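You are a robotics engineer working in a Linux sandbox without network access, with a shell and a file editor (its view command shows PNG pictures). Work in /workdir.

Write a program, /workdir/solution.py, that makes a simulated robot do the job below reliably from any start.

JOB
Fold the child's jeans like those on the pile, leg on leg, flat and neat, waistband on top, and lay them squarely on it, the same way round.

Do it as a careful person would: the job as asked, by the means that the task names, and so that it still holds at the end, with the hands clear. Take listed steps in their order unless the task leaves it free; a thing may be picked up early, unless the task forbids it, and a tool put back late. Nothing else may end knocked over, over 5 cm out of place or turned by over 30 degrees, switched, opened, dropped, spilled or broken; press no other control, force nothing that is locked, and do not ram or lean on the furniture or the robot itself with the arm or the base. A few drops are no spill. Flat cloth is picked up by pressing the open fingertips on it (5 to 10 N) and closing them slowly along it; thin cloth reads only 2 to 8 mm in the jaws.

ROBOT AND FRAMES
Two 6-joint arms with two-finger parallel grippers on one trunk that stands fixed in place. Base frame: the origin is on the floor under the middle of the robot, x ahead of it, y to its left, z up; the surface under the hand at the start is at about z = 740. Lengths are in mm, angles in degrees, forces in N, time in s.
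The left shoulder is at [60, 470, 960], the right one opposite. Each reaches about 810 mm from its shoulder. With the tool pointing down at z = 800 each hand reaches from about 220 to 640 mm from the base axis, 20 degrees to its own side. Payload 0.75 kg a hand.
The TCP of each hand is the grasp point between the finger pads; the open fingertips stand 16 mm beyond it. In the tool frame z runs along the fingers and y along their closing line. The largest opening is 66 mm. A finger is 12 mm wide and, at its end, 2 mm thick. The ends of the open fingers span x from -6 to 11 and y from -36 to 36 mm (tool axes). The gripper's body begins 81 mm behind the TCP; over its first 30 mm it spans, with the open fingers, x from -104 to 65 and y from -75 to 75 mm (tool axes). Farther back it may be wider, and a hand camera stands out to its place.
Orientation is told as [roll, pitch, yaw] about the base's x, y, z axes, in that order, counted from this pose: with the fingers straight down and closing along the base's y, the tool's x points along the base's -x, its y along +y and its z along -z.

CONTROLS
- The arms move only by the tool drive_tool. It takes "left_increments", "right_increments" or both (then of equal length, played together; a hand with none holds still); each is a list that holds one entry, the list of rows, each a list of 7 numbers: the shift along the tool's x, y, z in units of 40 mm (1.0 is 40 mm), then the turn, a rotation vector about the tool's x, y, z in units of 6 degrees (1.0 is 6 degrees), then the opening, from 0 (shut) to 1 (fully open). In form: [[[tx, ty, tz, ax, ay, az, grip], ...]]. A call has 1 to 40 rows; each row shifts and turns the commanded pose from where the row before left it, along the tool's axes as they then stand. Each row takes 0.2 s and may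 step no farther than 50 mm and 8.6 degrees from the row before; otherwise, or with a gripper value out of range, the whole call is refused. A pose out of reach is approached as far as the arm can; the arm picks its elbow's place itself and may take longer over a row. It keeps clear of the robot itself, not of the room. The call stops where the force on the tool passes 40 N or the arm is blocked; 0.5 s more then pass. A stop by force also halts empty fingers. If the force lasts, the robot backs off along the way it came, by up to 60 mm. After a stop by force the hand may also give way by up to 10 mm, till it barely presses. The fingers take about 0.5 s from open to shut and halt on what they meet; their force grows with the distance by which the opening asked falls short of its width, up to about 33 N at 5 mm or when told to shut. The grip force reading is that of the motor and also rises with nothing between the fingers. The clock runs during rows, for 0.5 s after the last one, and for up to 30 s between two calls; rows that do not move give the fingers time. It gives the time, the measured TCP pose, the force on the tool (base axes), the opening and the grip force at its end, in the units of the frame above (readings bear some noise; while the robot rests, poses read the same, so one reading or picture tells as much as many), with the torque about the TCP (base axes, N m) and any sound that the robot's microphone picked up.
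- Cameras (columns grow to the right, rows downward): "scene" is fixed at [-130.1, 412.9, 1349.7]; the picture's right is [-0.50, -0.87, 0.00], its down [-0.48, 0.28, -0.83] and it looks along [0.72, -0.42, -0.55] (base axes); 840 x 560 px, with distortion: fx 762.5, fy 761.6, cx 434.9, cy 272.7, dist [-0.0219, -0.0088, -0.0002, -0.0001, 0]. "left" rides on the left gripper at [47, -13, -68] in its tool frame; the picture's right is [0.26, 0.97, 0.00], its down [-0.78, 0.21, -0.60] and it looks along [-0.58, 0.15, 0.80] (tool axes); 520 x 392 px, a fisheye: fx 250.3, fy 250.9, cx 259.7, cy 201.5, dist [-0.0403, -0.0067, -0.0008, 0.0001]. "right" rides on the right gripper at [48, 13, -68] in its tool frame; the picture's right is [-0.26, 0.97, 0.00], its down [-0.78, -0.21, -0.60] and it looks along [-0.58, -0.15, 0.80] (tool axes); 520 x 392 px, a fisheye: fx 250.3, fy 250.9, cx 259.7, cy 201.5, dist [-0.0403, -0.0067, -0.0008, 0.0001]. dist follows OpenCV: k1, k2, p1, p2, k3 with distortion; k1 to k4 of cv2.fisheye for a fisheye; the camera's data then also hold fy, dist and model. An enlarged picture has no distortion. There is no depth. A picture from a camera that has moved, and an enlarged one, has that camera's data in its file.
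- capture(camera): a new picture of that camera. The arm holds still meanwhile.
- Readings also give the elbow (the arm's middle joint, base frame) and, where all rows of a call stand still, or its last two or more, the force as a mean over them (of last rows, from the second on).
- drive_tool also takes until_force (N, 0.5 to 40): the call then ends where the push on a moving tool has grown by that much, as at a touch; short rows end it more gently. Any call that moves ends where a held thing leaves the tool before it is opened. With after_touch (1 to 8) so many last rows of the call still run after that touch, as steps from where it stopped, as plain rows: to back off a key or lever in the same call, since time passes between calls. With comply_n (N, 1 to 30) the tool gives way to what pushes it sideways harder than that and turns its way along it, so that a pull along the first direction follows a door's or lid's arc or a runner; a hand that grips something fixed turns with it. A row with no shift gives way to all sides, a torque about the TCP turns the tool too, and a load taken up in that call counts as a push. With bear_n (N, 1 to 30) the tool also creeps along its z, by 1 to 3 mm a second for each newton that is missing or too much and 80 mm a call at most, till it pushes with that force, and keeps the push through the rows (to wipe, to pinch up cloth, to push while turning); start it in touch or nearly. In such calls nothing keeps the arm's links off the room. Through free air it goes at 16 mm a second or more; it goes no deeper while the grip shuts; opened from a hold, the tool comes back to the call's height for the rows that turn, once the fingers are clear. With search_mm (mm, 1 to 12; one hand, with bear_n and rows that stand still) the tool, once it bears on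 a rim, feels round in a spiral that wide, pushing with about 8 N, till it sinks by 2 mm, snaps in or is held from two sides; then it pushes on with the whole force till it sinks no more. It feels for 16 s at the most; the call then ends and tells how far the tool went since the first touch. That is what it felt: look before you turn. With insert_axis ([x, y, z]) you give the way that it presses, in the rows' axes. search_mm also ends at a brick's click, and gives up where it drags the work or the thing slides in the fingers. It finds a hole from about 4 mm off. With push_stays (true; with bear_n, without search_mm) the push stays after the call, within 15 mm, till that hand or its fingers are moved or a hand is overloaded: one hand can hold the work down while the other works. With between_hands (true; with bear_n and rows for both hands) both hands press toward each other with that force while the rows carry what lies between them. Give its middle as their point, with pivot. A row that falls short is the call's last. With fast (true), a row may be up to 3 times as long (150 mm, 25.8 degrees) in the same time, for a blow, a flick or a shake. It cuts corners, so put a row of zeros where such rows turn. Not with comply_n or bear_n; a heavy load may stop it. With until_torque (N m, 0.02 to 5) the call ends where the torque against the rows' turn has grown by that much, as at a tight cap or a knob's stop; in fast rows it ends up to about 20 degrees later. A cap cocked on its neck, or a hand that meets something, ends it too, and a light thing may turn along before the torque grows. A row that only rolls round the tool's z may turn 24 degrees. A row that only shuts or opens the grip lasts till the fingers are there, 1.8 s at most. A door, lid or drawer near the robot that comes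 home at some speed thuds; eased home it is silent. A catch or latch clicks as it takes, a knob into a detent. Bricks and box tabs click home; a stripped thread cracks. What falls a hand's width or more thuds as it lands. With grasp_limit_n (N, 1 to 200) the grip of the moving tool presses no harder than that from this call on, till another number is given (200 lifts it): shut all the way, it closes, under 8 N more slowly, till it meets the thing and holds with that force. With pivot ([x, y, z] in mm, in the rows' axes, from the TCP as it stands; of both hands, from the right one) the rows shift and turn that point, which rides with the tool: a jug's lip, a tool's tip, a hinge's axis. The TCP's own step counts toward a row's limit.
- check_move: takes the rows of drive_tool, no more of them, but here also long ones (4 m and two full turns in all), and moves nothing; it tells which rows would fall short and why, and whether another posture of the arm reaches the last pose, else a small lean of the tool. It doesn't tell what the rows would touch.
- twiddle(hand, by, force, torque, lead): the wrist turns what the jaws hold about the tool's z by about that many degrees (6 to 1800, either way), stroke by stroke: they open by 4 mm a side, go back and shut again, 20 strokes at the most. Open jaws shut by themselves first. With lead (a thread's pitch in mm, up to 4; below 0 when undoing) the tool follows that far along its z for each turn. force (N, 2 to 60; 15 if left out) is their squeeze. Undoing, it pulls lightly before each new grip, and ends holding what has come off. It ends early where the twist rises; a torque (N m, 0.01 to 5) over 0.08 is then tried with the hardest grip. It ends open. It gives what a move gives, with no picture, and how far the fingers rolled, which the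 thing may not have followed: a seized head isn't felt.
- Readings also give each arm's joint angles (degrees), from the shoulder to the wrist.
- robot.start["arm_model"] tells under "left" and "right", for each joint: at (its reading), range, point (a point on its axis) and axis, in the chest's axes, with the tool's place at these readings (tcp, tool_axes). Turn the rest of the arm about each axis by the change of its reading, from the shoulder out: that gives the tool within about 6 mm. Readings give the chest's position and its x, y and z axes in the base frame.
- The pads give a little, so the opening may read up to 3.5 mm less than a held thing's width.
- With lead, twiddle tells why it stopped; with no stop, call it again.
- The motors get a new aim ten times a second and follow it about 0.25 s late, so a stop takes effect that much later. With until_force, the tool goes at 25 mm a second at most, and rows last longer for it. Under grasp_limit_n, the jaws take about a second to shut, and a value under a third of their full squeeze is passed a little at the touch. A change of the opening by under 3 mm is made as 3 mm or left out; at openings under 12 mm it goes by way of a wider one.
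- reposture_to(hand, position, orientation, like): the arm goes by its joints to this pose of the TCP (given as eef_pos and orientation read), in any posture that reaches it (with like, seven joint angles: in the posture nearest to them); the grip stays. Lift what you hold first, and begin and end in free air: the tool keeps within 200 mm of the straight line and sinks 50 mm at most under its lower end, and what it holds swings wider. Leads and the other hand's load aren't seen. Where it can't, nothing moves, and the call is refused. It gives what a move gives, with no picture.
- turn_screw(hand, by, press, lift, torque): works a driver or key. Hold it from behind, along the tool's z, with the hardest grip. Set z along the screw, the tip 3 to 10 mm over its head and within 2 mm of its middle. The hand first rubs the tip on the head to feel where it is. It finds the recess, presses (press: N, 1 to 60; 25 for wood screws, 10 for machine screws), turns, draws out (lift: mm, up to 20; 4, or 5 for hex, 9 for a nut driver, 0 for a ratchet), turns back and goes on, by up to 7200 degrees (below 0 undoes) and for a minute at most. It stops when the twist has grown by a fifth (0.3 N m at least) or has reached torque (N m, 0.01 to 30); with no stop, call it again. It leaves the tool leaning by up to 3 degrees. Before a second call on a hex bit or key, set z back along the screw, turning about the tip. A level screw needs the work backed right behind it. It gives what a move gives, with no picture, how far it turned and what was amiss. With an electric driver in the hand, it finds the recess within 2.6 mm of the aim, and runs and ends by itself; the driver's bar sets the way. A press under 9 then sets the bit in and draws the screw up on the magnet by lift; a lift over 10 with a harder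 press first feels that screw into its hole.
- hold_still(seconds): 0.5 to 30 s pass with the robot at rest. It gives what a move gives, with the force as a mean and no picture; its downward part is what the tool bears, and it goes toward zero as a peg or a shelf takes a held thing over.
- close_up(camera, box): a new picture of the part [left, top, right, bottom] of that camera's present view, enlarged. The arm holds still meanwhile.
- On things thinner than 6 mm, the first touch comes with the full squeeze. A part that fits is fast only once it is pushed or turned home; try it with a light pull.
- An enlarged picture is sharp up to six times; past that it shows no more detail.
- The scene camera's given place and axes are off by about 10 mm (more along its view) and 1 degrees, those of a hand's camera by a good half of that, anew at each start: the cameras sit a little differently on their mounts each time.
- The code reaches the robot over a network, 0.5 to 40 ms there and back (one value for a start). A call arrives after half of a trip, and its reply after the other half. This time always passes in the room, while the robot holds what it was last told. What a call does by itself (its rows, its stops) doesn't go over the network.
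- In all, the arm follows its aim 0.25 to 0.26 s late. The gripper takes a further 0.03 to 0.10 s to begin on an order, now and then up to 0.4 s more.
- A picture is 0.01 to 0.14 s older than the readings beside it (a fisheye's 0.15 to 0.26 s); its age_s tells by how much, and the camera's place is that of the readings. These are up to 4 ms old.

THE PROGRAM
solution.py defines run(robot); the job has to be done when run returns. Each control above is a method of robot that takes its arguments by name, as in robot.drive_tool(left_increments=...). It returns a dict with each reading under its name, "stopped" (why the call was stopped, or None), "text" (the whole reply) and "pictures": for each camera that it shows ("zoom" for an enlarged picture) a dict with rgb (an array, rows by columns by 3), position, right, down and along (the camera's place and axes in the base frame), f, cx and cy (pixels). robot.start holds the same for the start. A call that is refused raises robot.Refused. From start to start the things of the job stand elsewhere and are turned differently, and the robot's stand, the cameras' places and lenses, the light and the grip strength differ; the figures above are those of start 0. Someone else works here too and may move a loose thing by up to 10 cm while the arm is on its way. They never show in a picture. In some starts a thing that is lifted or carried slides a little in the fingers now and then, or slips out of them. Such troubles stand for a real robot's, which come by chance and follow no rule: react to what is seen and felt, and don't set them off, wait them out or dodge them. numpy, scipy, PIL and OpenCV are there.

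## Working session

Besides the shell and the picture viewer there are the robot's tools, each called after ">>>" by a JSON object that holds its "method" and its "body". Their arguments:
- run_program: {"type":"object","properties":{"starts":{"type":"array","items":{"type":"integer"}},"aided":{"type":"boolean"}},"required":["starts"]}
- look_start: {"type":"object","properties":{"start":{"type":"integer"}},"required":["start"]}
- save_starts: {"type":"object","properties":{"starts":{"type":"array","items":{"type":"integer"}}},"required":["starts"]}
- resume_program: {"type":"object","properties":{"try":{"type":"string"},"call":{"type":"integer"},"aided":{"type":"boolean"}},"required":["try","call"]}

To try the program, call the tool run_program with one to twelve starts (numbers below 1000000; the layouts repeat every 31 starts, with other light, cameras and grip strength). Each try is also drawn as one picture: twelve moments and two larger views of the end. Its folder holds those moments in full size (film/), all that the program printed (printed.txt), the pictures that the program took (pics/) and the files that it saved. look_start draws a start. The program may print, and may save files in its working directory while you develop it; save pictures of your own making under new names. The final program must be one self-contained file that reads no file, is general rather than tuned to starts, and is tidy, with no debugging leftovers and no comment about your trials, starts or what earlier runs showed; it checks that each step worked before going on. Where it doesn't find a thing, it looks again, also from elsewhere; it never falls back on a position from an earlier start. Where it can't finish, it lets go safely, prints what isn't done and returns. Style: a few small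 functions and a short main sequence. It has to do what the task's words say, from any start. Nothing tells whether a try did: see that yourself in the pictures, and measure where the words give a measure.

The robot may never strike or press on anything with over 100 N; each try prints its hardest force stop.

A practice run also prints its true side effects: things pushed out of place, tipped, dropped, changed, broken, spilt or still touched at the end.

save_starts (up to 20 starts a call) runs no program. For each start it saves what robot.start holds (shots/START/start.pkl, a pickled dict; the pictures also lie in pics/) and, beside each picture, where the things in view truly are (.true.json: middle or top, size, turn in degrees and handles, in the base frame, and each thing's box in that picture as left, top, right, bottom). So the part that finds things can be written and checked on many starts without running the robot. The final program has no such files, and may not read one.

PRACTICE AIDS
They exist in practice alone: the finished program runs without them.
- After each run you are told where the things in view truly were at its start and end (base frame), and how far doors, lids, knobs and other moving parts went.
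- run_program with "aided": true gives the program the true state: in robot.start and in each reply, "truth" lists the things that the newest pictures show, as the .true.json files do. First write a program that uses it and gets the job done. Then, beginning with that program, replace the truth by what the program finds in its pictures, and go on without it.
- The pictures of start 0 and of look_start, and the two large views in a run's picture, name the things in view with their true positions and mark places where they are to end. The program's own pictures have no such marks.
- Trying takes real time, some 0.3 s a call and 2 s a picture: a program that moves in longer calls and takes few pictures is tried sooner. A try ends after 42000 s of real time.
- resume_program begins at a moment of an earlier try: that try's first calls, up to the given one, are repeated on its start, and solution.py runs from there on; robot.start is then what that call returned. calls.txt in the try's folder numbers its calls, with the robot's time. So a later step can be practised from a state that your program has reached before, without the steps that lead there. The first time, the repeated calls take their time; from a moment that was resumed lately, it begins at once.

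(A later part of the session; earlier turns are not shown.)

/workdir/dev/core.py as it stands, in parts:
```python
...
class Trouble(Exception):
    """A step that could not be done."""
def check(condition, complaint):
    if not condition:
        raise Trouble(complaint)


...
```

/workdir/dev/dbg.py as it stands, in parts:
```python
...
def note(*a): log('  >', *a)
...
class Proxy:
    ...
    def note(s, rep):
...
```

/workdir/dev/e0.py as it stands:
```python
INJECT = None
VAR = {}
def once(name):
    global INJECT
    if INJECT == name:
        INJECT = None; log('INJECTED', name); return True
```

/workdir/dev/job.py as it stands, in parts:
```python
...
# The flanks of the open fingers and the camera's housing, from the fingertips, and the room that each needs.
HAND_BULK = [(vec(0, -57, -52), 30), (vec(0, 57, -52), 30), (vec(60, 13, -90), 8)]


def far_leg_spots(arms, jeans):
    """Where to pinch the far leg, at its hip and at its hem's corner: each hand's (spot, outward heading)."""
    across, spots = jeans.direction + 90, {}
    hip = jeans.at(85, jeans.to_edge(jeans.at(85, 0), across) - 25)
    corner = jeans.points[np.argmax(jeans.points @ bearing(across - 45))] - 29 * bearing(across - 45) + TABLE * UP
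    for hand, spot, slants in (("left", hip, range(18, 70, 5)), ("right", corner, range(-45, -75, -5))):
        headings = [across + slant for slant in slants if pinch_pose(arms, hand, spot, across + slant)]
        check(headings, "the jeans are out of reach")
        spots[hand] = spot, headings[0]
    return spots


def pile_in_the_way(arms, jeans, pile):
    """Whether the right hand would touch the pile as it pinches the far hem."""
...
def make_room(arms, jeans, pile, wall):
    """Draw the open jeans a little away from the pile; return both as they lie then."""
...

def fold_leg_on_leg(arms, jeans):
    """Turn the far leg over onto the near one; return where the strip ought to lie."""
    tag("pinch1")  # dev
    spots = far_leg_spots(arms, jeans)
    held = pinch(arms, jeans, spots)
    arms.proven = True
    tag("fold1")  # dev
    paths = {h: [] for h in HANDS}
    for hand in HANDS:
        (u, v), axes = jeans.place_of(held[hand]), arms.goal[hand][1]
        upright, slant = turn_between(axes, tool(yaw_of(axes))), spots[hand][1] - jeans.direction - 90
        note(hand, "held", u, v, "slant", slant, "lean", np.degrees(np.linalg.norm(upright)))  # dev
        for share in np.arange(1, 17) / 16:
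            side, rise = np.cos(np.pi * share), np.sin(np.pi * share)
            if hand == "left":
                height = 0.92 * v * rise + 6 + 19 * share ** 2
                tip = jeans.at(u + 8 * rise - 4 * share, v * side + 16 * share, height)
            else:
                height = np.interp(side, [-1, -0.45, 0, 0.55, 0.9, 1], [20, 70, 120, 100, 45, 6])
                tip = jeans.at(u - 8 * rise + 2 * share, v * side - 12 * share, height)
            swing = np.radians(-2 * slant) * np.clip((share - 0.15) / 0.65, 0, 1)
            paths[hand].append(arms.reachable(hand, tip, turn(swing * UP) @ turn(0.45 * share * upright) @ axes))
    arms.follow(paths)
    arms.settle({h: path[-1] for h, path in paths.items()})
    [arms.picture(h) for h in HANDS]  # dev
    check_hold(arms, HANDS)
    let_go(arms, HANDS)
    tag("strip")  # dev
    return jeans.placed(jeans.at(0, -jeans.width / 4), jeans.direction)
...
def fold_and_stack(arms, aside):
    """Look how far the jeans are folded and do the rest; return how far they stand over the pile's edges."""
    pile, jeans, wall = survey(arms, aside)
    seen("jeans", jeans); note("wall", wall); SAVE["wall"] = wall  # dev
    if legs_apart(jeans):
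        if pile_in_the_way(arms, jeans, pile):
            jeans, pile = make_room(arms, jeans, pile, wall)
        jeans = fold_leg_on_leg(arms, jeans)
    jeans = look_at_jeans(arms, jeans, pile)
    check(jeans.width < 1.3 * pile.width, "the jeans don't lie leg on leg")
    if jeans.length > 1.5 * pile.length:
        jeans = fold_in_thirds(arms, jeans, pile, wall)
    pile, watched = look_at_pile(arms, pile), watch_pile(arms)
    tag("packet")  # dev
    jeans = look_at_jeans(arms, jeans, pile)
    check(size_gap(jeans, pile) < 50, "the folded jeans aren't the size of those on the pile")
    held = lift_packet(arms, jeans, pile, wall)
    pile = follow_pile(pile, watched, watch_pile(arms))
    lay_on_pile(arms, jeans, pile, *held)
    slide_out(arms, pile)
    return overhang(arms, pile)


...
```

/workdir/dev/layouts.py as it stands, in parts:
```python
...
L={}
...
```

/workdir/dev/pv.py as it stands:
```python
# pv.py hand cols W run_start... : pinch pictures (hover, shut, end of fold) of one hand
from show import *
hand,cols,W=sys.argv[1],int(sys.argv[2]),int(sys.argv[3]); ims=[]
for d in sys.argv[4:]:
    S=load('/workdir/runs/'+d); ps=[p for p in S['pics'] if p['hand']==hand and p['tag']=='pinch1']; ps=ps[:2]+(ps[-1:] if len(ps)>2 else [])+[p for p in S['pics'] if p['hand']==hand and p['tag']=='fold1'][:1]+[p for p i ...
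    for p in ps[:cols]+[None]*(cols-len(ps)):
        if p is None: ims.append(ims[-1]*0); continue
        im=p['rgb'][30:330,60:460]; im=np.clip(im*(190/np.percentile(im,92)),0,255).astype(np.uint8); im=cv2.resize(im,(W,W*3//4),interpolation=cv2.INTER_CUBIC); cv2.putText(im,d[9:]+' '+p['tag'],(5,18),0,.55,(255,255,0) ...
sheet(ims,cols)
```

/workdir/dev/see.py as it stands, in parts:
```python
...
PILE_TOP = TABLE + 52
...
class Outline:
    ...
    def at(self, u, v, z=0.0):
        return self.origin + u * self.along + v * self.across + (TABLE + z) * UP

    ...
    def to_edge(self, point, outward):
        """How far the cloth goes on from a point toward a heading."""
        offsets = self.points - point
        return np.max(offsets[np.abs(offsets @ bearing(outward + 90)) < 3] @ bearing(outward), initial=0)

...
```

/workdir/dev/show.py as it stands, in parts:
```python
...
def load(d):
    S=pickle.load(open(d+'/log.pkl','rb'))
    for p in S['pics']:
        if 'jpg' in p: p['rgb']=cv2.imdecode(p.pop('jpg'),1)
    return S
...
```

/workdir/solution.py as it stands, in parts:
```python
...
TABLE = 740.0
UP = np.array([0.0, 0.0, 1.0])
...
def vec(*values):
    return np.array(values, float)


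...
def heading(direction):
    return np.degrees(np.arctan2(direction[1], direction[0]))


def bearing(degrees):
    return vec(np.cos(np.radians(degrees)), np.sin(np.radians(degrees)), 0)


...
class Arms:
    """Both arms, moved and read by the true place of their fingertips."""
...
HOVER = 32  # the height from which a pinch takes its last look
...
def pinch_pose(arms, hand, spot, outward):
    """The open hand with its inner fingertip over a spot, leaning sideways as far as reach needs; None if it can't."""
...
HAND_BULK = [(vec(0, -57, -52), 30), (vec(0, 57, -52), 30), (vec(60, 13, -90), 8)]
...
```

View /workdir/view/a.png

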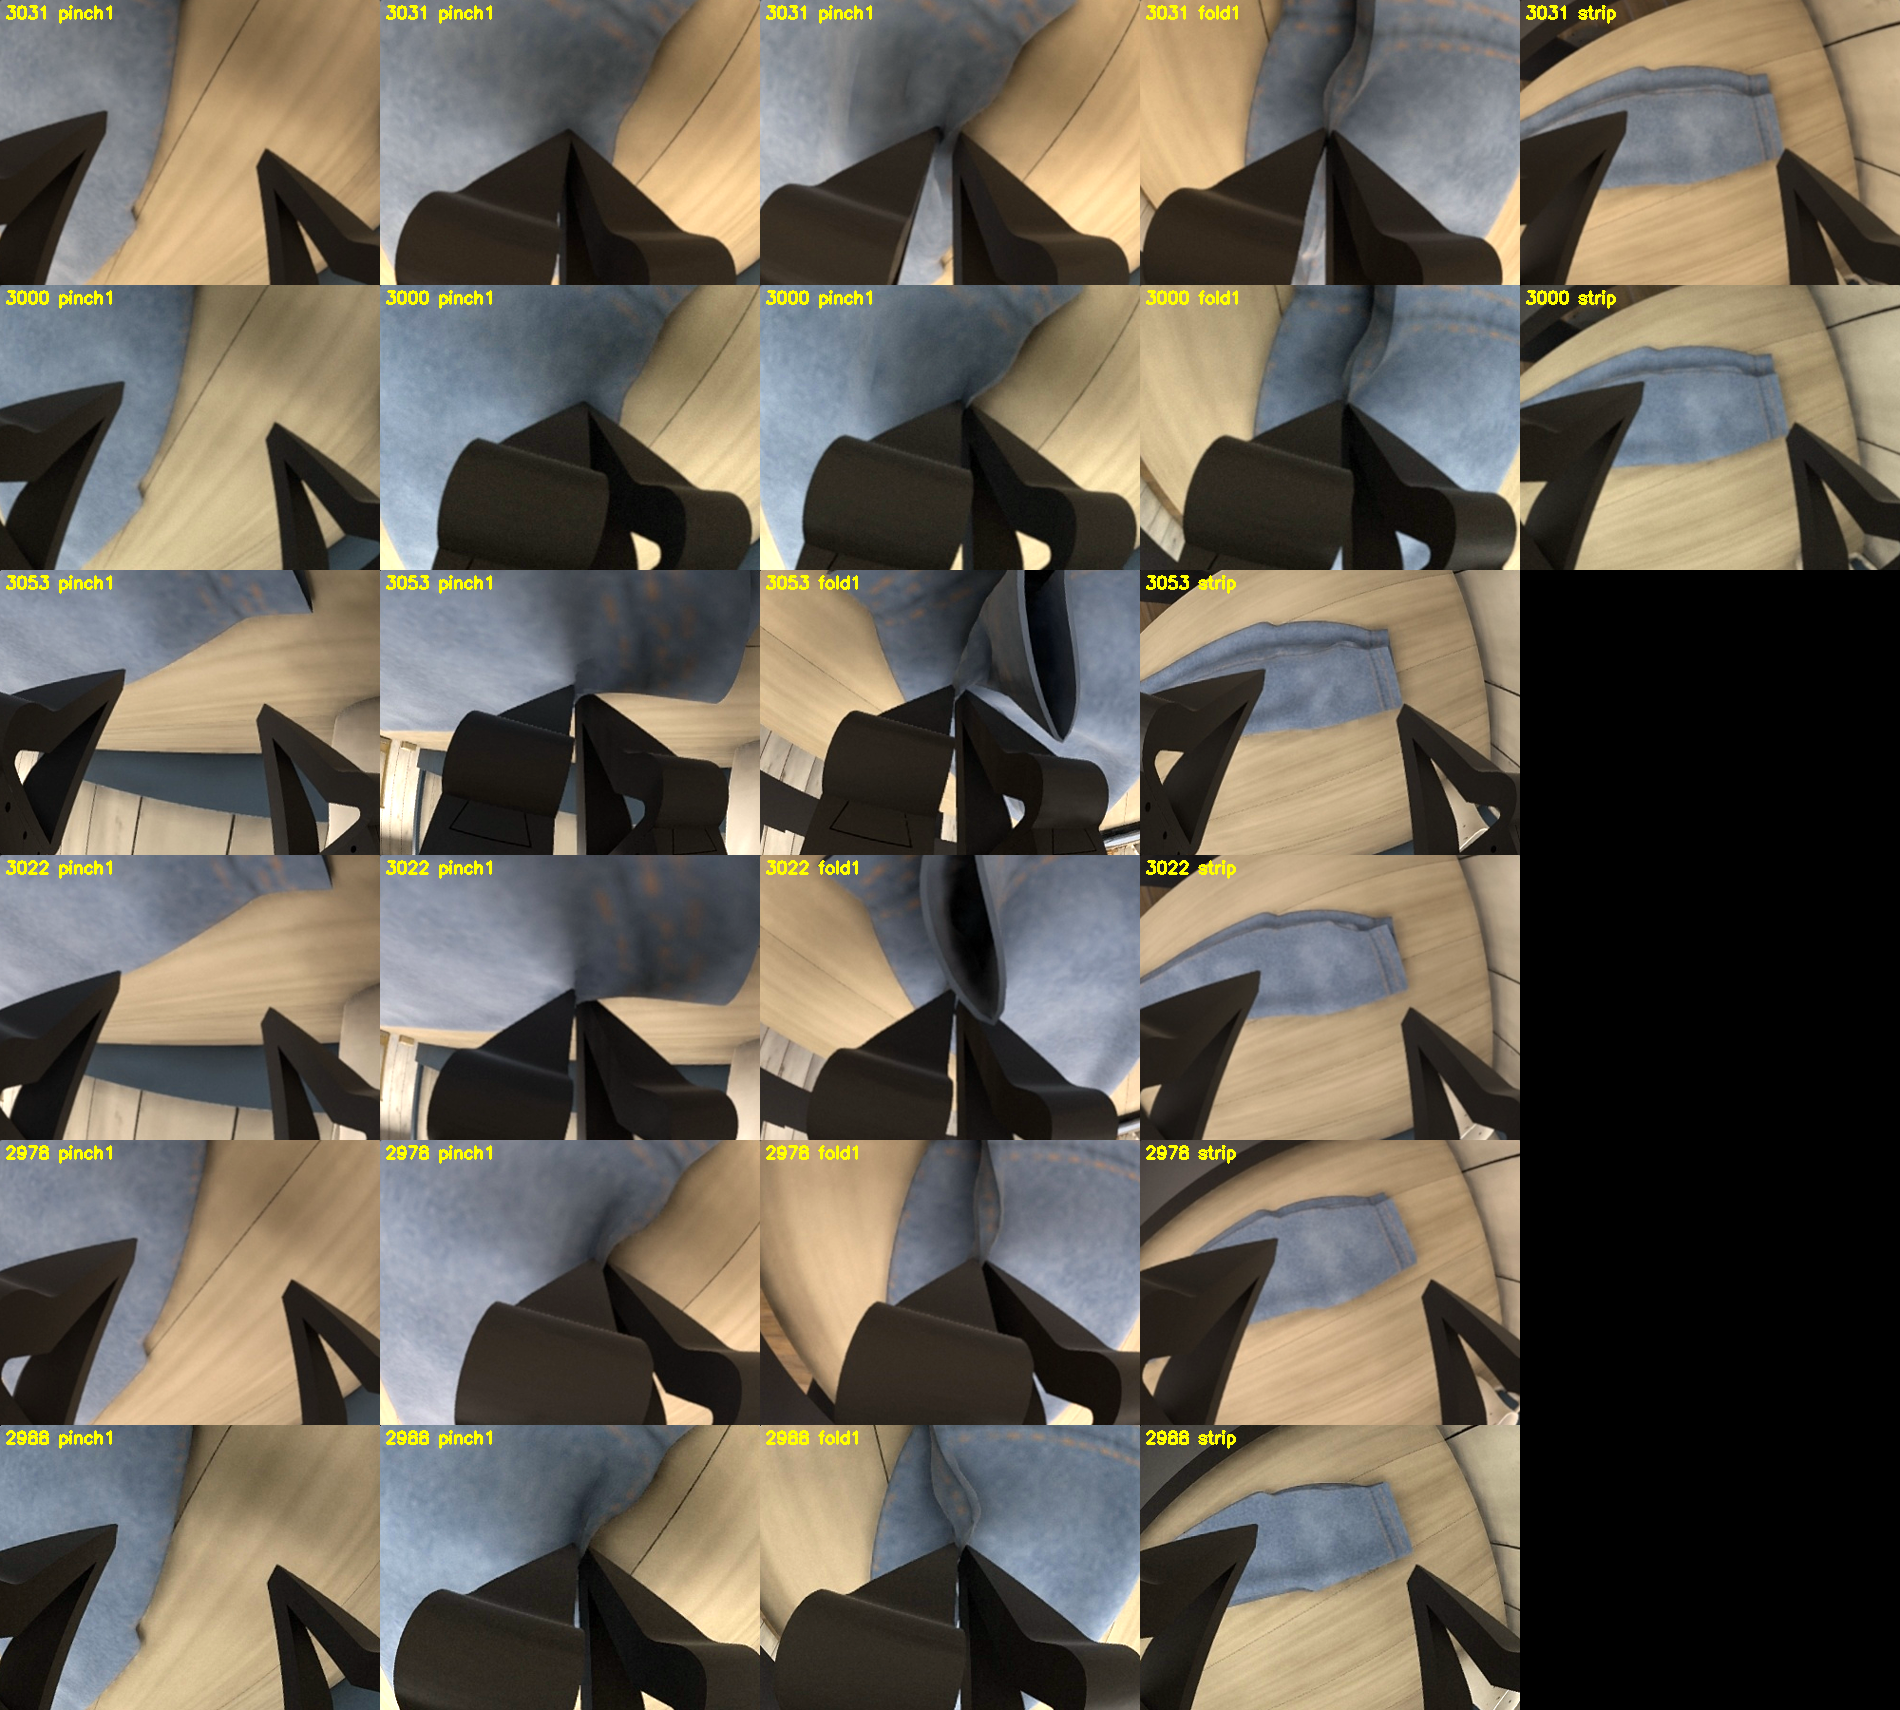

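```bash
cd /workdir/dev; cat > slide.py <<'E'
from show import *
import re
for run in sys.argv[1].split(','):
  for d in sorted(glob.glob(f'/workdir/runs/{run}_*'),key=lambda d:int(d.split('start')[-1])):
    try: S=pickle.load(open(d+'/log.pkl','rb'))
    except Exception: continue
    g=lambda t:[p for p in S['pics'] if p['tag']==t and 'small jeans' in p.get('truth',{})]
    if not g('strip'): continue
    A=np.array(g('pinch1')[0]['truth']['small jeans']['own_corners']); B=np.array(g('strip')[0]['truth']['small jeans']['own_corners'])
    log=open(d+'/log.txt').read(); held=re.findall(r'> (left|right) held (\S+) (\S+) slant (\S+) lean (\S+)',log)[:2]
    s=int(d.split('start')[-1]); print(run,s,'L%02d'%(s%31),'near hem moved',(B[0]-A[0])[:2].astype(int),'near waist',(B[3]-A[3])[:2].astype(int),'far waist z',A[2][2],'spread',round(np.linalg.norm(A[0]-A[1])),[h[3:] for h in held],'room' if 'room' in {p['tag'] for p in S['pics']} else '')
E
python3 slide.py 022,023,025,026,027,028,030 | sort -k3,3 | cut -c1-150; cat build.sh
```

```text
028 2015 L00 near hem moved [-3  2] near waist [4 1] far waist z 748.0 spread 375 [('18.0', '0.0'), ('-45.0', '21.0')] 
022 1 L01 near hem moved [-3  2] near waist [4 1] far waist z 748.0 spread 375 [('18', '10.0'), ('-45', '20.0')] 
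026 1 L01 near hem moved [-3  2] near waist [6 1] far waist z 748.0 spread 375 [('18.0', '10.0'), ('-45.0', '20.0')] 
028 2016 L01 near hem moved [-2  1] near waist [2 1] far waist z 748.0 spread 375 [('18.0', '7.0'), ('-45.0', '18.0')] 
030 2977 L01 near hem moved [-3  2] near waist [5 1] far waist z 748.0 spread 375 [('18.0', '9.0'), ('-45.0', '19.0')] 
022 2 L02 near hem moved [-2  1] near waist [3 1] far waist z 748.0 spread 375 [('18', '0.0'), ('-45', '15.0')] 
023 2 L02 near hem moved [-1  0] near waist [ 1 -1] far waist z 747.0 spread 351 [('18', '0.0'), ('-45', '13.0')] room
025 2 L02 near hem moved [-1  0] near waist [ 1 -1] far waist z 747.0 spread 354 [('18.0', '0.0'), ('-45.0', '13.0')] room
026 2 L02 near hem moved [0 1] near waist [1 0] far waist z 746.0 spread 336 [('18.0', '0.0'), ('-45.0', '14.0')] room
028 2017 L02 near hem moved [-1  0] near waist [0 0] far waist z 747.0 spread 335 [('18.0', '0.0'), ('-45.0', '12.0')] room
030 2978 L02 near hem moved [-2  1] near waist [-1  0] far waist z 747.0 spread 336 [('18.0', '0.0'), ('-45.0', '13.0')] room
022 3 L03 near hem moved [-3  2] near waist [5 2] far waist z 748.0 spread 375 [('18', '0.0'), ('-45', '42.0')] 
026 3 L03 near hem moved [-5  1] near waist [5 1] far waist z 748.0 spread 375 [('18.0', '0.0'), ('-45.0', '42.0')] 
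028 2018 L03 near hem moved [-6  2] near waist [4 2] far waist z 748.0 spread 375 [('18.0', '0.0'), ('-45.0', '42.0')] 
022 4 L04 near hem moved [-1  2] near waist [5 1] far waist z 748.0 spread 376 [('18', '0.0'), ('-45', '11.0')] 
026 4 L04 near hem moved [-1  1] near waist [3 1] far waist z 748.0 spread 376 [('18.0', '0.0'), ('-45.0', '11.0')] 
028 2019 L04 near hem moved [-2  2] near waist [ 6 -1] far waist z 748.0 spread 376 [('18.0', '0.0'), ('-45.0', '11.0')] 
022 5 L05 near hem moved [-1  1] near waist [3 1] far waist z 748.0 spread 375 [('18', '0.0'), ('-45', '5.0')] 
025 5 L05 near hem moved [-2  2] near waist [4 1] far waist z 748.0 spread 375 [('18.0', '0.0'), ('-45.0', '5.0')] 
028 2020 L05 near hem moved [-1  0] near waist [ 3 -1] far waist z 748.0 spread 375 [('18.0', '0.0'), ('-45.0', '5.0')] 
022 6 L06 near hem moved [-2  1] near waist [3 1] far waist z 748.0 spread 375 [('18', '0.0'), ('-45', '0.0')] 
025 6 L06 near hem moved [-2  1] near waist [3 1] far waist z 748.0 spread 375 [('18.0', '0.0'), ('-45.0', '0.0')] 
028 2021 L06 near hem moved [-2  1] near waist [2 1] far waist z 748.0 spread 375 [('18.0', '0.0'), ('-45.0', '1.0')] 
022 7 L07 near hem moved [-1  1] near waist [4 2] far waist z 748.0 spread 375 [('18', '0.0'), ('-45', '24.0')] 
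028 2022 L07 near hem moved [-3  1] near waist [5 2] far waist z 748.0 spread 375 [('18.0', '0.0'), ('-45.0', '26.0')] 
028 2023 L08 near hem moved [-2  2] near waist [6 1] far waist z 748.0 spread 376 [('18.0', '0.0'), ('-45.0', '24.0')] 
022 9 L09 near hem moved [-3  1] near waist [ 5 -1] far waist z 748.0 spread 373 [('18', '0.0'), ('-45', '10.0')] 
026 9 L09 near hem moved [-15  -2] near waist [ 5 -3] far waist z 748.0 spread 373 [('18.0', '0.0'), ('-45.0', '10.0')] 
022 10 L10 near hem moved [-4  2] near waist [4 1] far waist z 748.0 spread 375 [('18', '0.0'), ('-45', '31.0')] 
025 10 L10 near hem moved [-5  2] near waist [4 1] far waist z 748.0 spread 375 [('18.0', '0.0'), ('-45.0', '32.0')] 
025 1002 L10 near hem moved [-2  1] near waist [2 1] far waist z 748.0 spread 375 [('18.0', '0.0'), ('-45.0', '33.0')] 
026 12 L12 near hem moved [5 1] near waist [3 1] far waist z 748.0 spread 376 [('18.0', '0.0'), ('-45.0', '0.0')] 
030 2988 L12 near hem moved [7 1] near waist [3 1] far waist z 748.0 spread 376 [('18.0', '0.0'), ('-45.0', '0.0')] 
022 13 L13 near hem moved [-5  1] near waist [5 0] far waist z 748.0 spread 376 [('18', '10.0'), ('-45', '37.0')] 
026 13 L13 near hem moved [-5  0] near waist [ 5 -1] far waist z 748.0 spread 376 [('18.0', '9.0'), ('-45.0', '37.0')] 
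030 2989 L13 near hem moved [-8  2] near waist [12 -1] far waist z 748.0 spread 376 [('18.0', '10.0'), ('-45.0', '39.0')] 
023 15 L15 near hem moved [-18   5] near waist [7 0] far waist z 748.0 spread 375 [('48', '41.0'), ('-45', '37.0')] 
025 1007 L15 near hem moved [-12   1] near waist [ 2 -1] far waist z 746.0 spread 355 [('43.0', '42.0'), ('-45.0', '34.0')] room
025 15 L15 near hem moved [-11   2] near waist [ 4 -1] far waist z 745.0 spread 357 [('43.0', '41.0'), ('-45.0', '34.0')] room
026 15 L15 near hem moved [-12   3] near waist [ 6 -3] far waist z 745.0 spread 339 [('43.0', '42.0'), ('-45.0', '35.0')] room
030 2030 L15 near hem moved [-5  0] near waist [ 2 -2] far waist z 745.0 spread 339 [('48.0', '38.0'), ('-45.0', '33.0')] room
030 2991 L15 near hem moved [-14   2] near waist [2 0] far waist z 744.0 spread 337 [('43.0', '42.0'), ('-45.0', '34.0')] room
030 3022 L15 near hem moved [-13   1] near waist [ 3 -2] far waist z 746.0 spread 338 [('48.0', '36.0'), ('-45.0', '33.0')] room
030 3053 L15 near hem moved [-41   7] near waist [ 3 -2] far waist z 745.0 spread 337 [('48.0', '39.0'), ('-45.0', '35.0')] room
030 3084 L15 near hem moved [-9  1] near waist [ 3 -3] far waist z 745.0 spread 342 [('43.0', '40.0'), ('-45.0', '35.0')] room
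022 16 L16 near hem moved [-10   0] near waist [8 1] far waist z 748.0 spread 376 [('18', '0.0'), ('-45', '29.0')] 
025 16 L16 near hem moved [-6  0] near waist [5 2] far waist z 748.0 spread 376 [('18.0', '0.0'), ('-45.0', '29.0')] 
027 2000 L16 near hem moved [-2  1] near waist [5 2] far waist z 748.0 spread 376 [('18.0', '0.0'), ('-45.0', '28.0')] 
023 17 L17 near hem moved [-2  2] near waist [4 2] far waist z 748.0 spread 375 [('18', '0.0'), ('-45', '16.0')] 
027 2001 L17 near hem moved [-2  1] near waist [2 1] far waist z 748.0 spread 375 [('18.0', '0.0'), ('-45.0', '17.0')] 
023 18 L18 near hem moved [0 0] near waist [0 0] far waist z 748.0 spread 356 [('18', '0.0'), ('-45', '0.0')] room
026 18 L18 near hem moved [-2  2] near waist [2 0] far waist z 748.0 spread 375 [('18.0', '0.0'), ('-45.0', '0.0')] 
027 2002 L18 near hem moved [-1  2] near waist [ 9 -2] far waist z 748.0 spread 375 [('18.0', '0.0'), ('-45.0', '0.0')] 
023 19 L19 near hem moved [-2  1] near waist [4 1] far waist z 748.0 spread 375 [('18', '0.0'), ('-45', '6.0')] 
027 2003 L19 near hem moved [-2  2] near waist [8 0] far waist z 748.0 spread 375 [('18.0', '0.0'), ('-45.0', '6.0')] 
025 20 L20 near hem moved [-19   0] near waist [ 4 -1] far waist z 748.0 spread 376 [('18.0', '0.0'), ('-55.0', '43.4')] 
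026 20 L20 near hem moved [-12  -1] near waist [ 4 -1] far waist z 748.0 spread 376 [('18.0', '0.0'), ('-60.0', '41.0')] 
027 2004 L20 near hem moved [-13  -2] near waist [ 7 -4] far waist z 748.0 spread 376 [('18.0', '0.0'), ('-60.0', '42.0')] 
030 2996 L20 near hem moved [-19   0] near waist [ 8 -1] far waist z 748.0 spread 376 [('18.0', '0.0'), ('-60.0', '41.0')] 
027 2005 L21 near hem moved [-2  2] near waist [5 0] far waist z 748.0 spread 375 [('18.0', '0.0'), ('-45.0', '17.0')] 
023 22 L22 near hem moved [-2  2] near waist [5 2] far waist z 748.0 spread 375 [('18', '0.0'), ('-45', '18.0')] 
027 2006 L22 near hem moved [-2  1] near waist [4 2] far waist z 748.0 spread 375 [('18.0', '0.0'), ('-45.0', '18.0')] 
023 23 L23 near hem moved [-2  1] near waist [5 1] far waist z 748.0 spread 375 [('18', '0.0'), ('-45', '2.0')] 
027 2007 L23 near hem moved [-2  1] near waist [4 1] far waist z 748.0 spread 375 [('18.0', '0.0'), ('-45.0', '3.0')] 
023 24 L24 near hem moved [-1  1] near waist [4 0] far waist z 748.0 spread 376 [('18', '15.0'), ('-45', '4.0')] 
025 24 L24 near hem moved [-9  2] near waist [1 0] far waist z 743.0 spread 360 [('18.0', '0.0'), ('-45.0', '4.0')] room
026 24 L24 near hem moved [-1  0] near waist [0 0] far waist z 744.0 spread 344 [('18.0', '4.0'), ('-45.0', '6.0')] room
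027 2008 L24 near hem moved [-3  1] near waist [0 0] far waist z 742.0 spread 350 [('18.0', '0.0'), ('-45.0', '6.0')] room
030 3000 L24 near hem moved [-14   3] near waist [ 0 -1] far waist z 744.0 spread 343 [('18.0', '0.0'), ('-45.0', '4.0')] room
030 3031 L24 near hem moved [-14   3] near waist [0 0] far waist z 744.0 spread 343 [('18.0', '0.0'), ('-45.0', '6.0')] room
023 25 L25 near hem moved [-2  1] near waist [4 2] far waist z 748.0 spread 375 [('18', '0.0'), ('-45', '0.0')] 
027 2009 L25 near hem moved [-2  1] near waist [4 2] far waist z 748.0 spread 375 [('18.0', '0.0'), ('-45.0', '0.0')] 
022 26 L26 near hem moved [2 1] near waist [2 1] far waist z 748.0 spread 370 [('18', '0.0'), ('-45', '0.0')] 
026 26 L26 near hem moved [2 0] near waist [4 0] far waist z 748.0 spread 370 [('18.0', '0.0'), ('-45.0', '0.0')] 
027 2010 L26 near hem moved [-1  2] near waist [6 1] far waist z 748.0 spread 370 [('18.0', '0.0'), ('-45.0', '0.0')] 
027 2011 L27 near hem moved [0 2] near waist [5 1] far waist z 748.0 spread 376 [('18.0', '0.0'), ('-45.0', '0.0')] 
023 28 L28 near hem moved [0 1] near waist [5 0] far waist z 748.0 spread 375 [('18', '0.0'), ('-45', '0.0')] 
028 2012 L28 near hem moved [-1  1] near waist [3 0] far waist z 748.0 spread 375 [('18.0', '0.0'), ('-45.0', '0.0')] 
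023 29 L29 near hem moved [-5  1] near waist [5 1] far waist z 748.0 spread 375 [('18', '0.0'), ('-45', '31.0')] 
028 2013 L29 near hem moved [-3  1] near waist [5 0] far waist z 748.0 spread 375 [('18.0', '0.0'), ('-45.0', '29.0')] 
023 30 L30 near hem moved [-2  2] near waist [4 1] far waist z 748.0 spread 375 [('18', '0.0'), ('-45', '1.0')] 
028 2014 L30 near hem moved [-2  2] near waist [7 0] far waist z 748.0 spread 375 [('18.0', '0.0'), ('-45.0', '1.0')] 
#!/bin/bash
# build.sh eN [state] -> solution.py
cd /workdir; python3 - > dev/keys.py <<'P'
import glob,pickle
K={}
for f in glob.glob('shots/*/start.pkl'):
    s=pickle.load(open(f,'rb')); K[(s['left_eef_pos'][0],s['right_eef_pos'][0])]=int(f.split('/')[1])
print('\nKEYS =',K)
P
cat dev/core.py dev/see.py dev/job.py dev/dbg.py dev/keys.py ${2:+dev/state.py} dev/$1.py > solution.py; python3 -c "import solution" && echo built; date
```

```bash
cd /workdir/dev; python3 pv.py right 4 420 030_start3053 030_start3022 030_start2996 030_start2989 030_start2988
```

```text
(no output)
```

View /workdir/view/a.png

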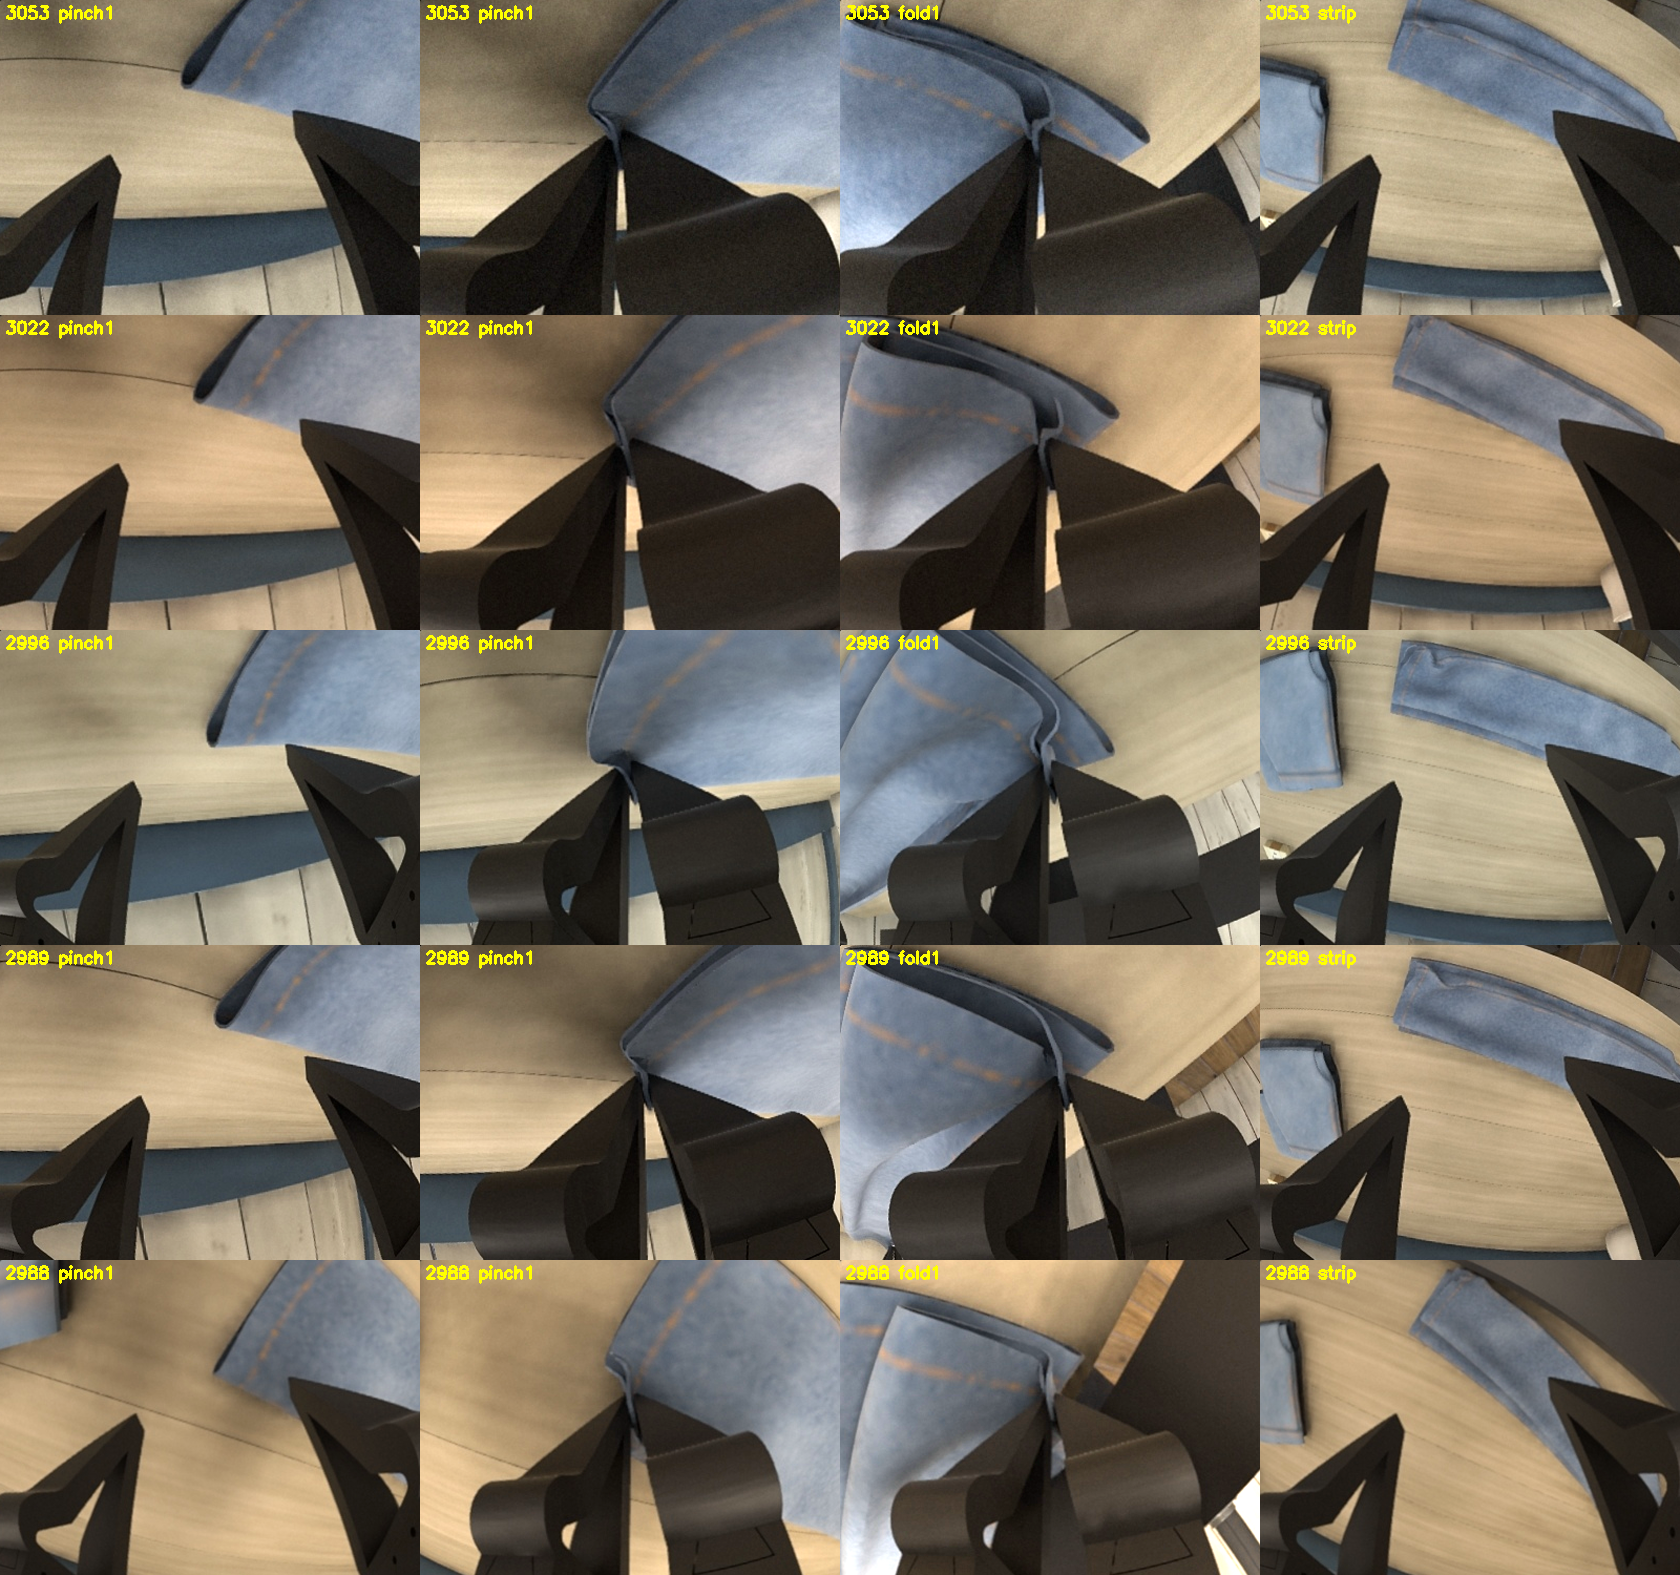

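```bash
cd /workdir/dev; cat mock.py | head -70; cat layouts.py | head -30; cat clear.py | head -40
```

```text
# kinematic dry run of solution.py: vision stubbed from truth; checks code paths and joint ranges.  mock.py START px py dir
import sys,os; sys.path.insert(0,'/workdir'); os.makedirs('/tmp/mock',exist_ok=True); os.chdir('/tmp/mock')
import numpy as np, pickle, json, glob, cv2, solution as S
from scipy.spatial.transform import Rotation
from solution import *
def one(s,pl):
    if os.path.exists('log.txt'): os.remove('log.txt')
    start=pickle.load(open(f'/workdir/shots/{s}/start.pkl','rb'))
    K=[t for f in glob.glob(f'/workdir/shots/{s}/pics/*.true.json') for t in json.load(open(f))['things'] if t['name']=='small jeans'][0]
    K=np.array(K['own_corners'])*[1,1,0]; O=(K[2]+K[3])/2; az=heading((K[0]+K[1])/2-O); bad=[]
    def poly(P,O,az):
        g=grid(np.arange(-10,660,2.5),np.arange(-200,200,2.5),0).reshape(-1,3); g=g[[cv2.pointPolygonTest(np.float32(P),tuple(q[:2]),False)>=0 for q in g]]
        return O+g[:,:2]@[bearing(az),bearing(az+90)]
    half=[(0,0),(0,125),(190,180),(644,187),(644,82),(175,0)]
    class R:
        Refused=KeyboardInterrupt
        def __init__(r):
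            r.start=start; r.rep=dict(start); r.M={h:dict(start['arm_model'][h],chest=vec(*start['chest position'])) for h in HANDS}
            r.a={h:vec(*start[h+'_joint angles']) for h in HANDS}; r.p={h:joint_motions(r.M[h],r.a[h],np.zeros(3))[1] for h in HANDS}
        def drive_tool(r,**kw):
            for h in HANDS:
                for row in kw.get(h+'_increments',[[]])[0]:
                    p,A=r.p[h]; row=np.array(row); p=p+A@row[:3]*40; A=turn(A@np.radians(row[3:6]*6))@A; r.p[h]=p,A; a=r.a[h]; m=r.M[h]; mv=[any(x) for x in m['axis']]; w=vec(200,200,200,1,1,1)
                    for _ in range(5):
                        J,(at,held)=joint_motions(m,a,p); miss=np.r_[turn_between(held,A),p-at]*w; Q=J*w[:,None]; a[mv]+=np.degrees(np.linalg.solve(Q.T@Q+20*np.eye(6),Q.T@miss))
                    b=[f'J{i+1}={a[i]:.0f}' for i,(lo,hi) in enumerate(m['range']) if mv[i] and not lo+3<a[i]<hi-3]
                    if b or np.linalg.norm(miss)>3: bad.append((S.SAVE.get('tag'),h[0],b,p.round().astype(int).tolist()))
                    r.rep.update({h+'_eef_pos':p.tolist(),h+'_orientation':Rotation.from_matrix(A@FINGERS_DOWN).as_euler('xyz',degrees=True).tolist(),h+'_joint angles':a.tolist(),h+'_width':max(13,66*row[6]),h+'_wrist_force':[0,0,14]})
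            r.rep.update(stopped=None,text='',t=r.rep['t']+0.5+0.2*len(next(v for k,v in kw.items() if 'incr' in k)[0])); return dict(r.rep)
    Arms.picture=lambda self,h:dict(hand=h,position=np.zeros(3))
    S.calibrate=lambda p:({h:np.zeros(12) for h in HANDS},np.zeros(3)); S.edge_miss=S.edge_beyond=lambda *a:0; S.scene=lambda *a:0
    pile=Outline(poly([(0,-85),(0,85),(226,85),(226,-85)],vec(*pl[:2],0)-113*bearing(pl[2]),pl[2]),pl[2]); S.find_pile=lambda *a:pile
    S.waistband_mark=lambda *a:5; S.look_at_free_end=lambda a,st,p:(S.look_at(a,{'right':st.at(st.length-95,0)}),st)[1]
    S.find_wall=lambda p:688 if s in(8,21) else 648
    def cloth(*a):
        t=S.SAVE['tag']
        if t in('end',): return pile.points
        if t in('survey','pile'): return poly(half[1:]+[(u,-v) for u,v in half[-2:0:-1]],O,az)
        if t=='strip': return poly([(u,-max(v,14)) for u,v in half],O,az)
        if t=='doubled': return poly([(0,-14),(0,-125),(190,-180),(475,-184),(475,-58),(175,-14)],vec(485,468,0),-90)
        return poly([(243,-14),(243,-181),(475,-184),(475,-14)],vec(485,468,0),-90)
    S.denim_patches=lambda *a,**k:[cloth()]
    import io,contextlib
    with contextlib.redirect_stdout(io.StringIO()): S.run(R())
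    pass; L=open('log.txt').read()
    print([l.strip() for l in L.split('\n') if 'TROUBLE' in l or 'scooped' in l or 'room' in l or 'release' in l and 'lean' in l])
    if 'Traceback' in L: print(L[L.index('Traceback'):][-200:])
    seen=set(); print(s,pl,'t',[l for l in L.split('\n') if ' t=' in l][-1].split()[1],[b for b in bad if not((b[0],b[1]) in seen or seen.add((b[0],b[1])))])
for s,pl in {20:(458,-351,12),27:(440,-350,7),11:(557,-367,-10),0:(424,-385,0),1:(611,-384,-25),4:(432,-312,27),8:(351,-308,12),9:(400,-358,-20),12:(478,-403,22),14:(496,-405,-28),15:(557,-367,-10),26:(378,-348,16),29:(377,-412,-1),30:(455,-378,28),21:(365,-355,7)}.items(): one(s,pl)
import glob,json,pickle,re,numpy as np
L={}
for f in sorted(glob.glob('/workdir/shots/*/pics/*.true.json')):
    s=int(f.split('/')[3])%31
    for t in json.load(open(f))['things']:
        d=L.setdefault(s,{})
        if t['name']=='small jeans': d['own']=np.array(t['own_corners'])
        if t['name']=='folded jeans': d['pile']=(t['centre'][0],t['centre'][1],t['yaw']+90)
for f in sorted(glob.glob('/workdir/runs/*/log.txt')):
    m=re.search(r'truth pile \[([-\d.]+), ([-\d.]+), [\d.]+\] ([-\d.]+)',open(f).read())
    if m: L[int(re.search(r'start(\d+)',f)[1])%31].setdefault('pile',(float(m[1]),float(m[2]),float(m[3])+90))
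if __name__=='__main__':
    for s in range(31): print(s,L[s]['own'][:,:2].astype(int).tolist(),L[s].get('pile'))
import sys; sys.path.insert(0,'/workdir')
from solution import *
import solution as S
from layouts import L
class R: pass
def env(opening=1.0):
    F=[(x,s*(3+33*opening+0.4*d),16-d) for d in range(0,98,8) for s in(-1,1) for x in(-8,13)]
    B=[(x,y,-81) for x in np.linspace(-104,65,8) for y in np.linspace(-42-33*opening,42+33*opening,8)]
    C=[(x,y,z) for x in(30,68) for y in(-8,34) for z in(-55,-81)]
    return {'finger':np.array(F)-TIP,'body':np.array(B)-TIP,'cam':np.array(C)-TIP}
def gap(P,pile):
    q=P-vec(*pile[:2],0); d=np.stack([np.abs(q@bearing(pile[2]))-120.5,np.abs(q@bearing(pile[2]+90))-90,q[:,2]-792],1)
    return np.min(np.where(d.max(1)>0,np.linalg.norm(np.maximum(d,0),axis=1),d.max(1)))
for s in range(31):
    if 'pile' not in L[s]: continue
    r=R(); r.start=pickle.load(open(f'/workdir/shots/{s}/start.pkl','rb')); a=Arms(r); K=L[s]['own']*[1,1,0]; O=(K[2]+K[3])/2; az=heading((K[0]+K[1])/2-O); across=az+90
    spot=K[1]-33*bearing(across-45)+TABLE*UP
    sl=next((x for x in range(-45,-75,-5) if pinch_pose(a,'right',spot+32*UP,across+x)),-45)
    tip,axes=pinch_pose(a,'right',spot+32*UP,across+sl); tip=tip-32*UP
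    out={k:round(gap(tip+E@axes.T,L[s]['pile'])) for k,E in env().items()}
    u,v=(spot-O)@bearing(az),(spot-O)@bearing(across); upright=turn_between(axes,tool(yaw_of(axes))); worst={}
    for share in np.arange(0,17)/16:
        side,rise=np.cos(np.pi*share),np.sin(np.pi*share); h=np.interp(side,[-1,-.45,0,.55,.9,1],[20,70,120,100,45,6])
        t=O+(u-8*rise)*bearing(az)+v*side*bearing(across)+(TABLE+h)*UP; swing=np.radians(-2*sl)*np.clip((share-.15)/.65,0,1)
        t,A=a.reachable('right',t,turn(swing*UP)@turn(.45*share*upright)@axes)
        for k,E in env(1.0 if share==1 else 0).items():
            g=round(gap(t+E@A.T,L[s]['pile']))
            if g<worst.get(k,(999,))[0]: worst[k]=(g,float(share))
    print(s,'slant',sl,'lean',round(np.degrees(np.linalg.norm(upright))),'corner-pile',round(gap(K[1:2]+750*UP,L[s]['pile'])),out,'fold',worst)
```

```bash
cd /workdir/dev; cat > back.py <<'E'
import sys; sys.path.insert(0,'/workdir')
from solution import *
from layouts import L
class R: pass
def gap(p,pile):
    q=p-vec(*pile[:2],0); return np.hypot(np.hypot(max(abs(q@bearing(pile[2]))-114,0),max(abs(q@bearing(pile[2]+90))-86,0)),max(p[2]-792,0))
for s in range(31):
    if 'pile' not in L[s]: print(s,'?'); continue
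    r=R(); r.start=pickle.load(open(f'/workdir/shots/{s}/start.pkl','rb')); a=Arms(r); K=L[s]['own']*[1,1,0]; O=(K[2]+K[3])/2; az=heading((K[0]+K[1])/2-O); across=az+90; out=[]
    for back in range(0,100,10):
        spot=K[1]-29*bearing(across-45)+TABLE*UP-back*bearing(az+3)
        sl=next((x for x in range(-45,-75,-5) if pinch_pose(a,'right',spot,across+x)),None)
        if sl is None: out.append((back,'unreach')); break
        tip,axes=pinch_pose(a,'right',spot,across+sl); g=[round(gap(tip-HOVER*UP+axes@part,L[s]['pile'])) for part,m in HAND_BULK]
        out.append((back,sl,round(np.degrees(np.arccos(-axes[2,2]))),min(g[:2]),g[2]))
        if min(g[:2])>=36 and g[2]>=14: break
    if len(out)>1 or min(out[0][3]-20,out[0][4])<25: print(s,out)
E
python3 back.py
```

```text
1 [(0, -45, 19, 40, 14)]
2 [(0, -45, 9, 11, 28), (10, -45, 10, 10, 26), (20, -45, 11, 10, 25), (30, -45, 13, 8, 22), (40, -45, 14, 9, 23), (50, -45, 15, 15, 27), (60, -45, 16, 24, 33), (70, -45, 18, 32, 39), (80, -45, 19, 41, 48)]
10 [(0, -45, 34, 83, 10), (10, -45, 35, 84, 19)]
13 [(0, -45, 37, 44, 25)]
15 [(0, -45, 32, 38, 0), (10, -45, 33, 37, 2), (20, -45, 34, 39, 11), (30, -45, 35, 43, 20)]
16 [(0, -45, 26, 92, 9), (10, -45, 26, 97, 18)]
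18 [(0, -45, 0, 25, 47), (10, -45, 0, 31, 52), (20, -45, 0, 36, 59)]
24 [(0, -45, 4, 0, 38), (10, -45, 5, 4, 42), (20, -45, 6, 14, 47), (30, -45, 8, 23, 52), (40, -45, 9, 32, 59), (50, -45, 11, 41, 66)]
```

```bash
cd /workdir/dev; cp job.py job_030.py; python3 - <<'E'
s=open('job.py').read()
a=s.index('def far_leg_spots'); b=s.index('def fold_leg_on_leg')
new='''def clear_of_pile(tip, axes, pile):
    """Whether a hand that comes down from this hover keeps off the pile."""
    for part, margin in HAND_BULK:
        point = tip - HOVER * UP + axes @ part
        beside = np.linalg.norm(pile.points[:, :2] - point[:2], axis=1).min()
        if np.hypot(beside, max(point[2] - PILE_TOP, 0)) < margin:
            return False
    return True


def place_to_pinch(arms, hand, spots, headings, pile):
    """The first (spot, outward heading) that the hand reaches without touching the pile."""
    for outward in headings:
        for spot in spots:
            pose = pinch_pose(arms, hand, spot, outward)
            if pose and clear_of_pile(*pose, pile):
                note(hand, "back", np.linalg.norm(spot - spots[0]))  # dev
                return spot, outward
    raise Trouble("I can't get at the far leg")


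def far_leg_spots(arms, jeans, pile):
    """Where to pinch the far leg: at its hip, and as near to its hem's corner as the pile allows."""
    across = jeans.direction + 90
    hip = jeans.at(85, jeans.to_edge(jeans.at(85, 0), across) - 25)
    corner = jeans.points[np.argmax(jeans.points @ bearing(across - 45))] - 29 * bearing(across - 45) + TABLE * UP
    seam = [corner - back * bearing(jeans.direction + 1) for back in range(0, 120, 10)]
    return {"left": place_to_pinch(arms, "left", [hip], across + np.arange(18, 70, 5), pile),
            "right": place_to_pinch(arms, "right", seam, across - np.arange(45, 75, 5), pile)}


'''
s=s[:a]+new+s[b:]
s=s.replace('def fold_leg_on_leg(arms, jeans):','def fold_leg_on_leg(arms, jeans, pile):').replace('    spots = far_leg_spots(arms, jeans)\n','    spots = far_leg_spots(arms, jeans, pile)\n')
s=s.replace('''        if pile_in_the_way(arms, jeans, pile):
            jeans, pile = make_room(arms, jeans, pile, wall)
        jeans = fold_leg_on_leg(arms, jeans)
''','''        jeans = fold_leg_on_leg(arms, jeans, pile)
''')
s=s.replace('HAND_BULK = [(vec(0, -57, -52), 30), (vec(0, 57, -52), 30), (vec(60, 13, -90), 8)]','HAND_BULK = [(vec(0, -57, -52), 32), (vec(0, 57, -52), 32), (vec(60, 13, -90), 14)]')
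s=s.replace('''                tip = jeans.at(u - 8 * rise + 2 * share, v * side - 12 * share, height)
''','''                height += LIFT * np.interp(side, [-1, -0.8, 0, 1], [0.3, 1, 1, 0])  # dev
                tip = jeans.at(u - 8 * rise + 2 * share, v * side - 12 * share, height)
''')
s=s.replace('''    check(jeans.width < 1.3 * pile.width, "the jeans don't lie leg on leg")
''','''    check(jeans.width < 1.3 * pile.width, "the jeans don't lie leg on leg")
    if once("stop after legs"): return 0  # dev
''')
open('job.py','w').write(s)
E
python3 - <<'E'
import pickle,sys
sys.path.insert(0,'/workdir/dev')
from show import *
S=pickle.load(open('/workdir/runs/030_start2988/log.pkl','rb'))
o=[o for n,t,o in S['seen'] if n=='jeans'][0]; u=(o['points']-o['origin'])@o['along']; v=(o['points']-o['origin'])@o['across']
print([(k,round(v[abs(u-k)<4].max())) for k in range(20,650,30)])
E
cat > e5.py <<'E'
INJECT = "stop after legs"
LIFT = 0
VAR = {77: dict(LIFT=15), 108: dict(LIFT=15), 20: dict(LIFT=15), 51: dict(LIFT=30), 12: dict(LIFT=15), 55: dict(LIFT=15), 33: dict(LIFT=15)}
def once(name):
    return INJECT == name
E
sed -i '1a LIFT = 0' e0.py; ls ../shots
```

```text
[(20, 126), (50, 137), (80, 151), (110, 161), (140, 167), (170, 174), (200, 183), (230, 182), (260, 181), (290, 180), (320, 182), (350, 181), (380, 180), (410, 179), (440, 180), (470, 182), (500, 182), (530, 183), (560, 185), (590, 186), (620, 188)]
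0
1
10
11
12
124
13
14
15
155
16
17
18
186
19
2
20
21
217
22
23
24
248
25
26
27
279
28
29
3
30
31
310
341
372
4
5
6
62
7
8
9
93
```

>>> {"method": "save_starts", "body": {"starts": [46,77,108,51,55,33]}}

```text
shots/46: start.pkl, pics/000_scene.true.json, pics/000_right.true.json, pics/000_left.true.json
shots/77: start.pkl, pics/000_scene.true.json, pics/000_right.true.json, pics/000_left.true.json
shots/108: start.pkl, pics/000_scene.true.json, pics/000_right.true.json, pics/000_left.true.json
shots/51: start.pkl, pics/000_scene.true.json, pics/000_right.true.json, pics/000_left.true.json
shots/55: start.pkl, pics/000_scene.true.json, pics/000_right.true.json, pics/000_left.true.json
shots/33: start.pkl, pics/000_scene.true.json, pics/000_right.true.json, pics/000_left.true.json
```

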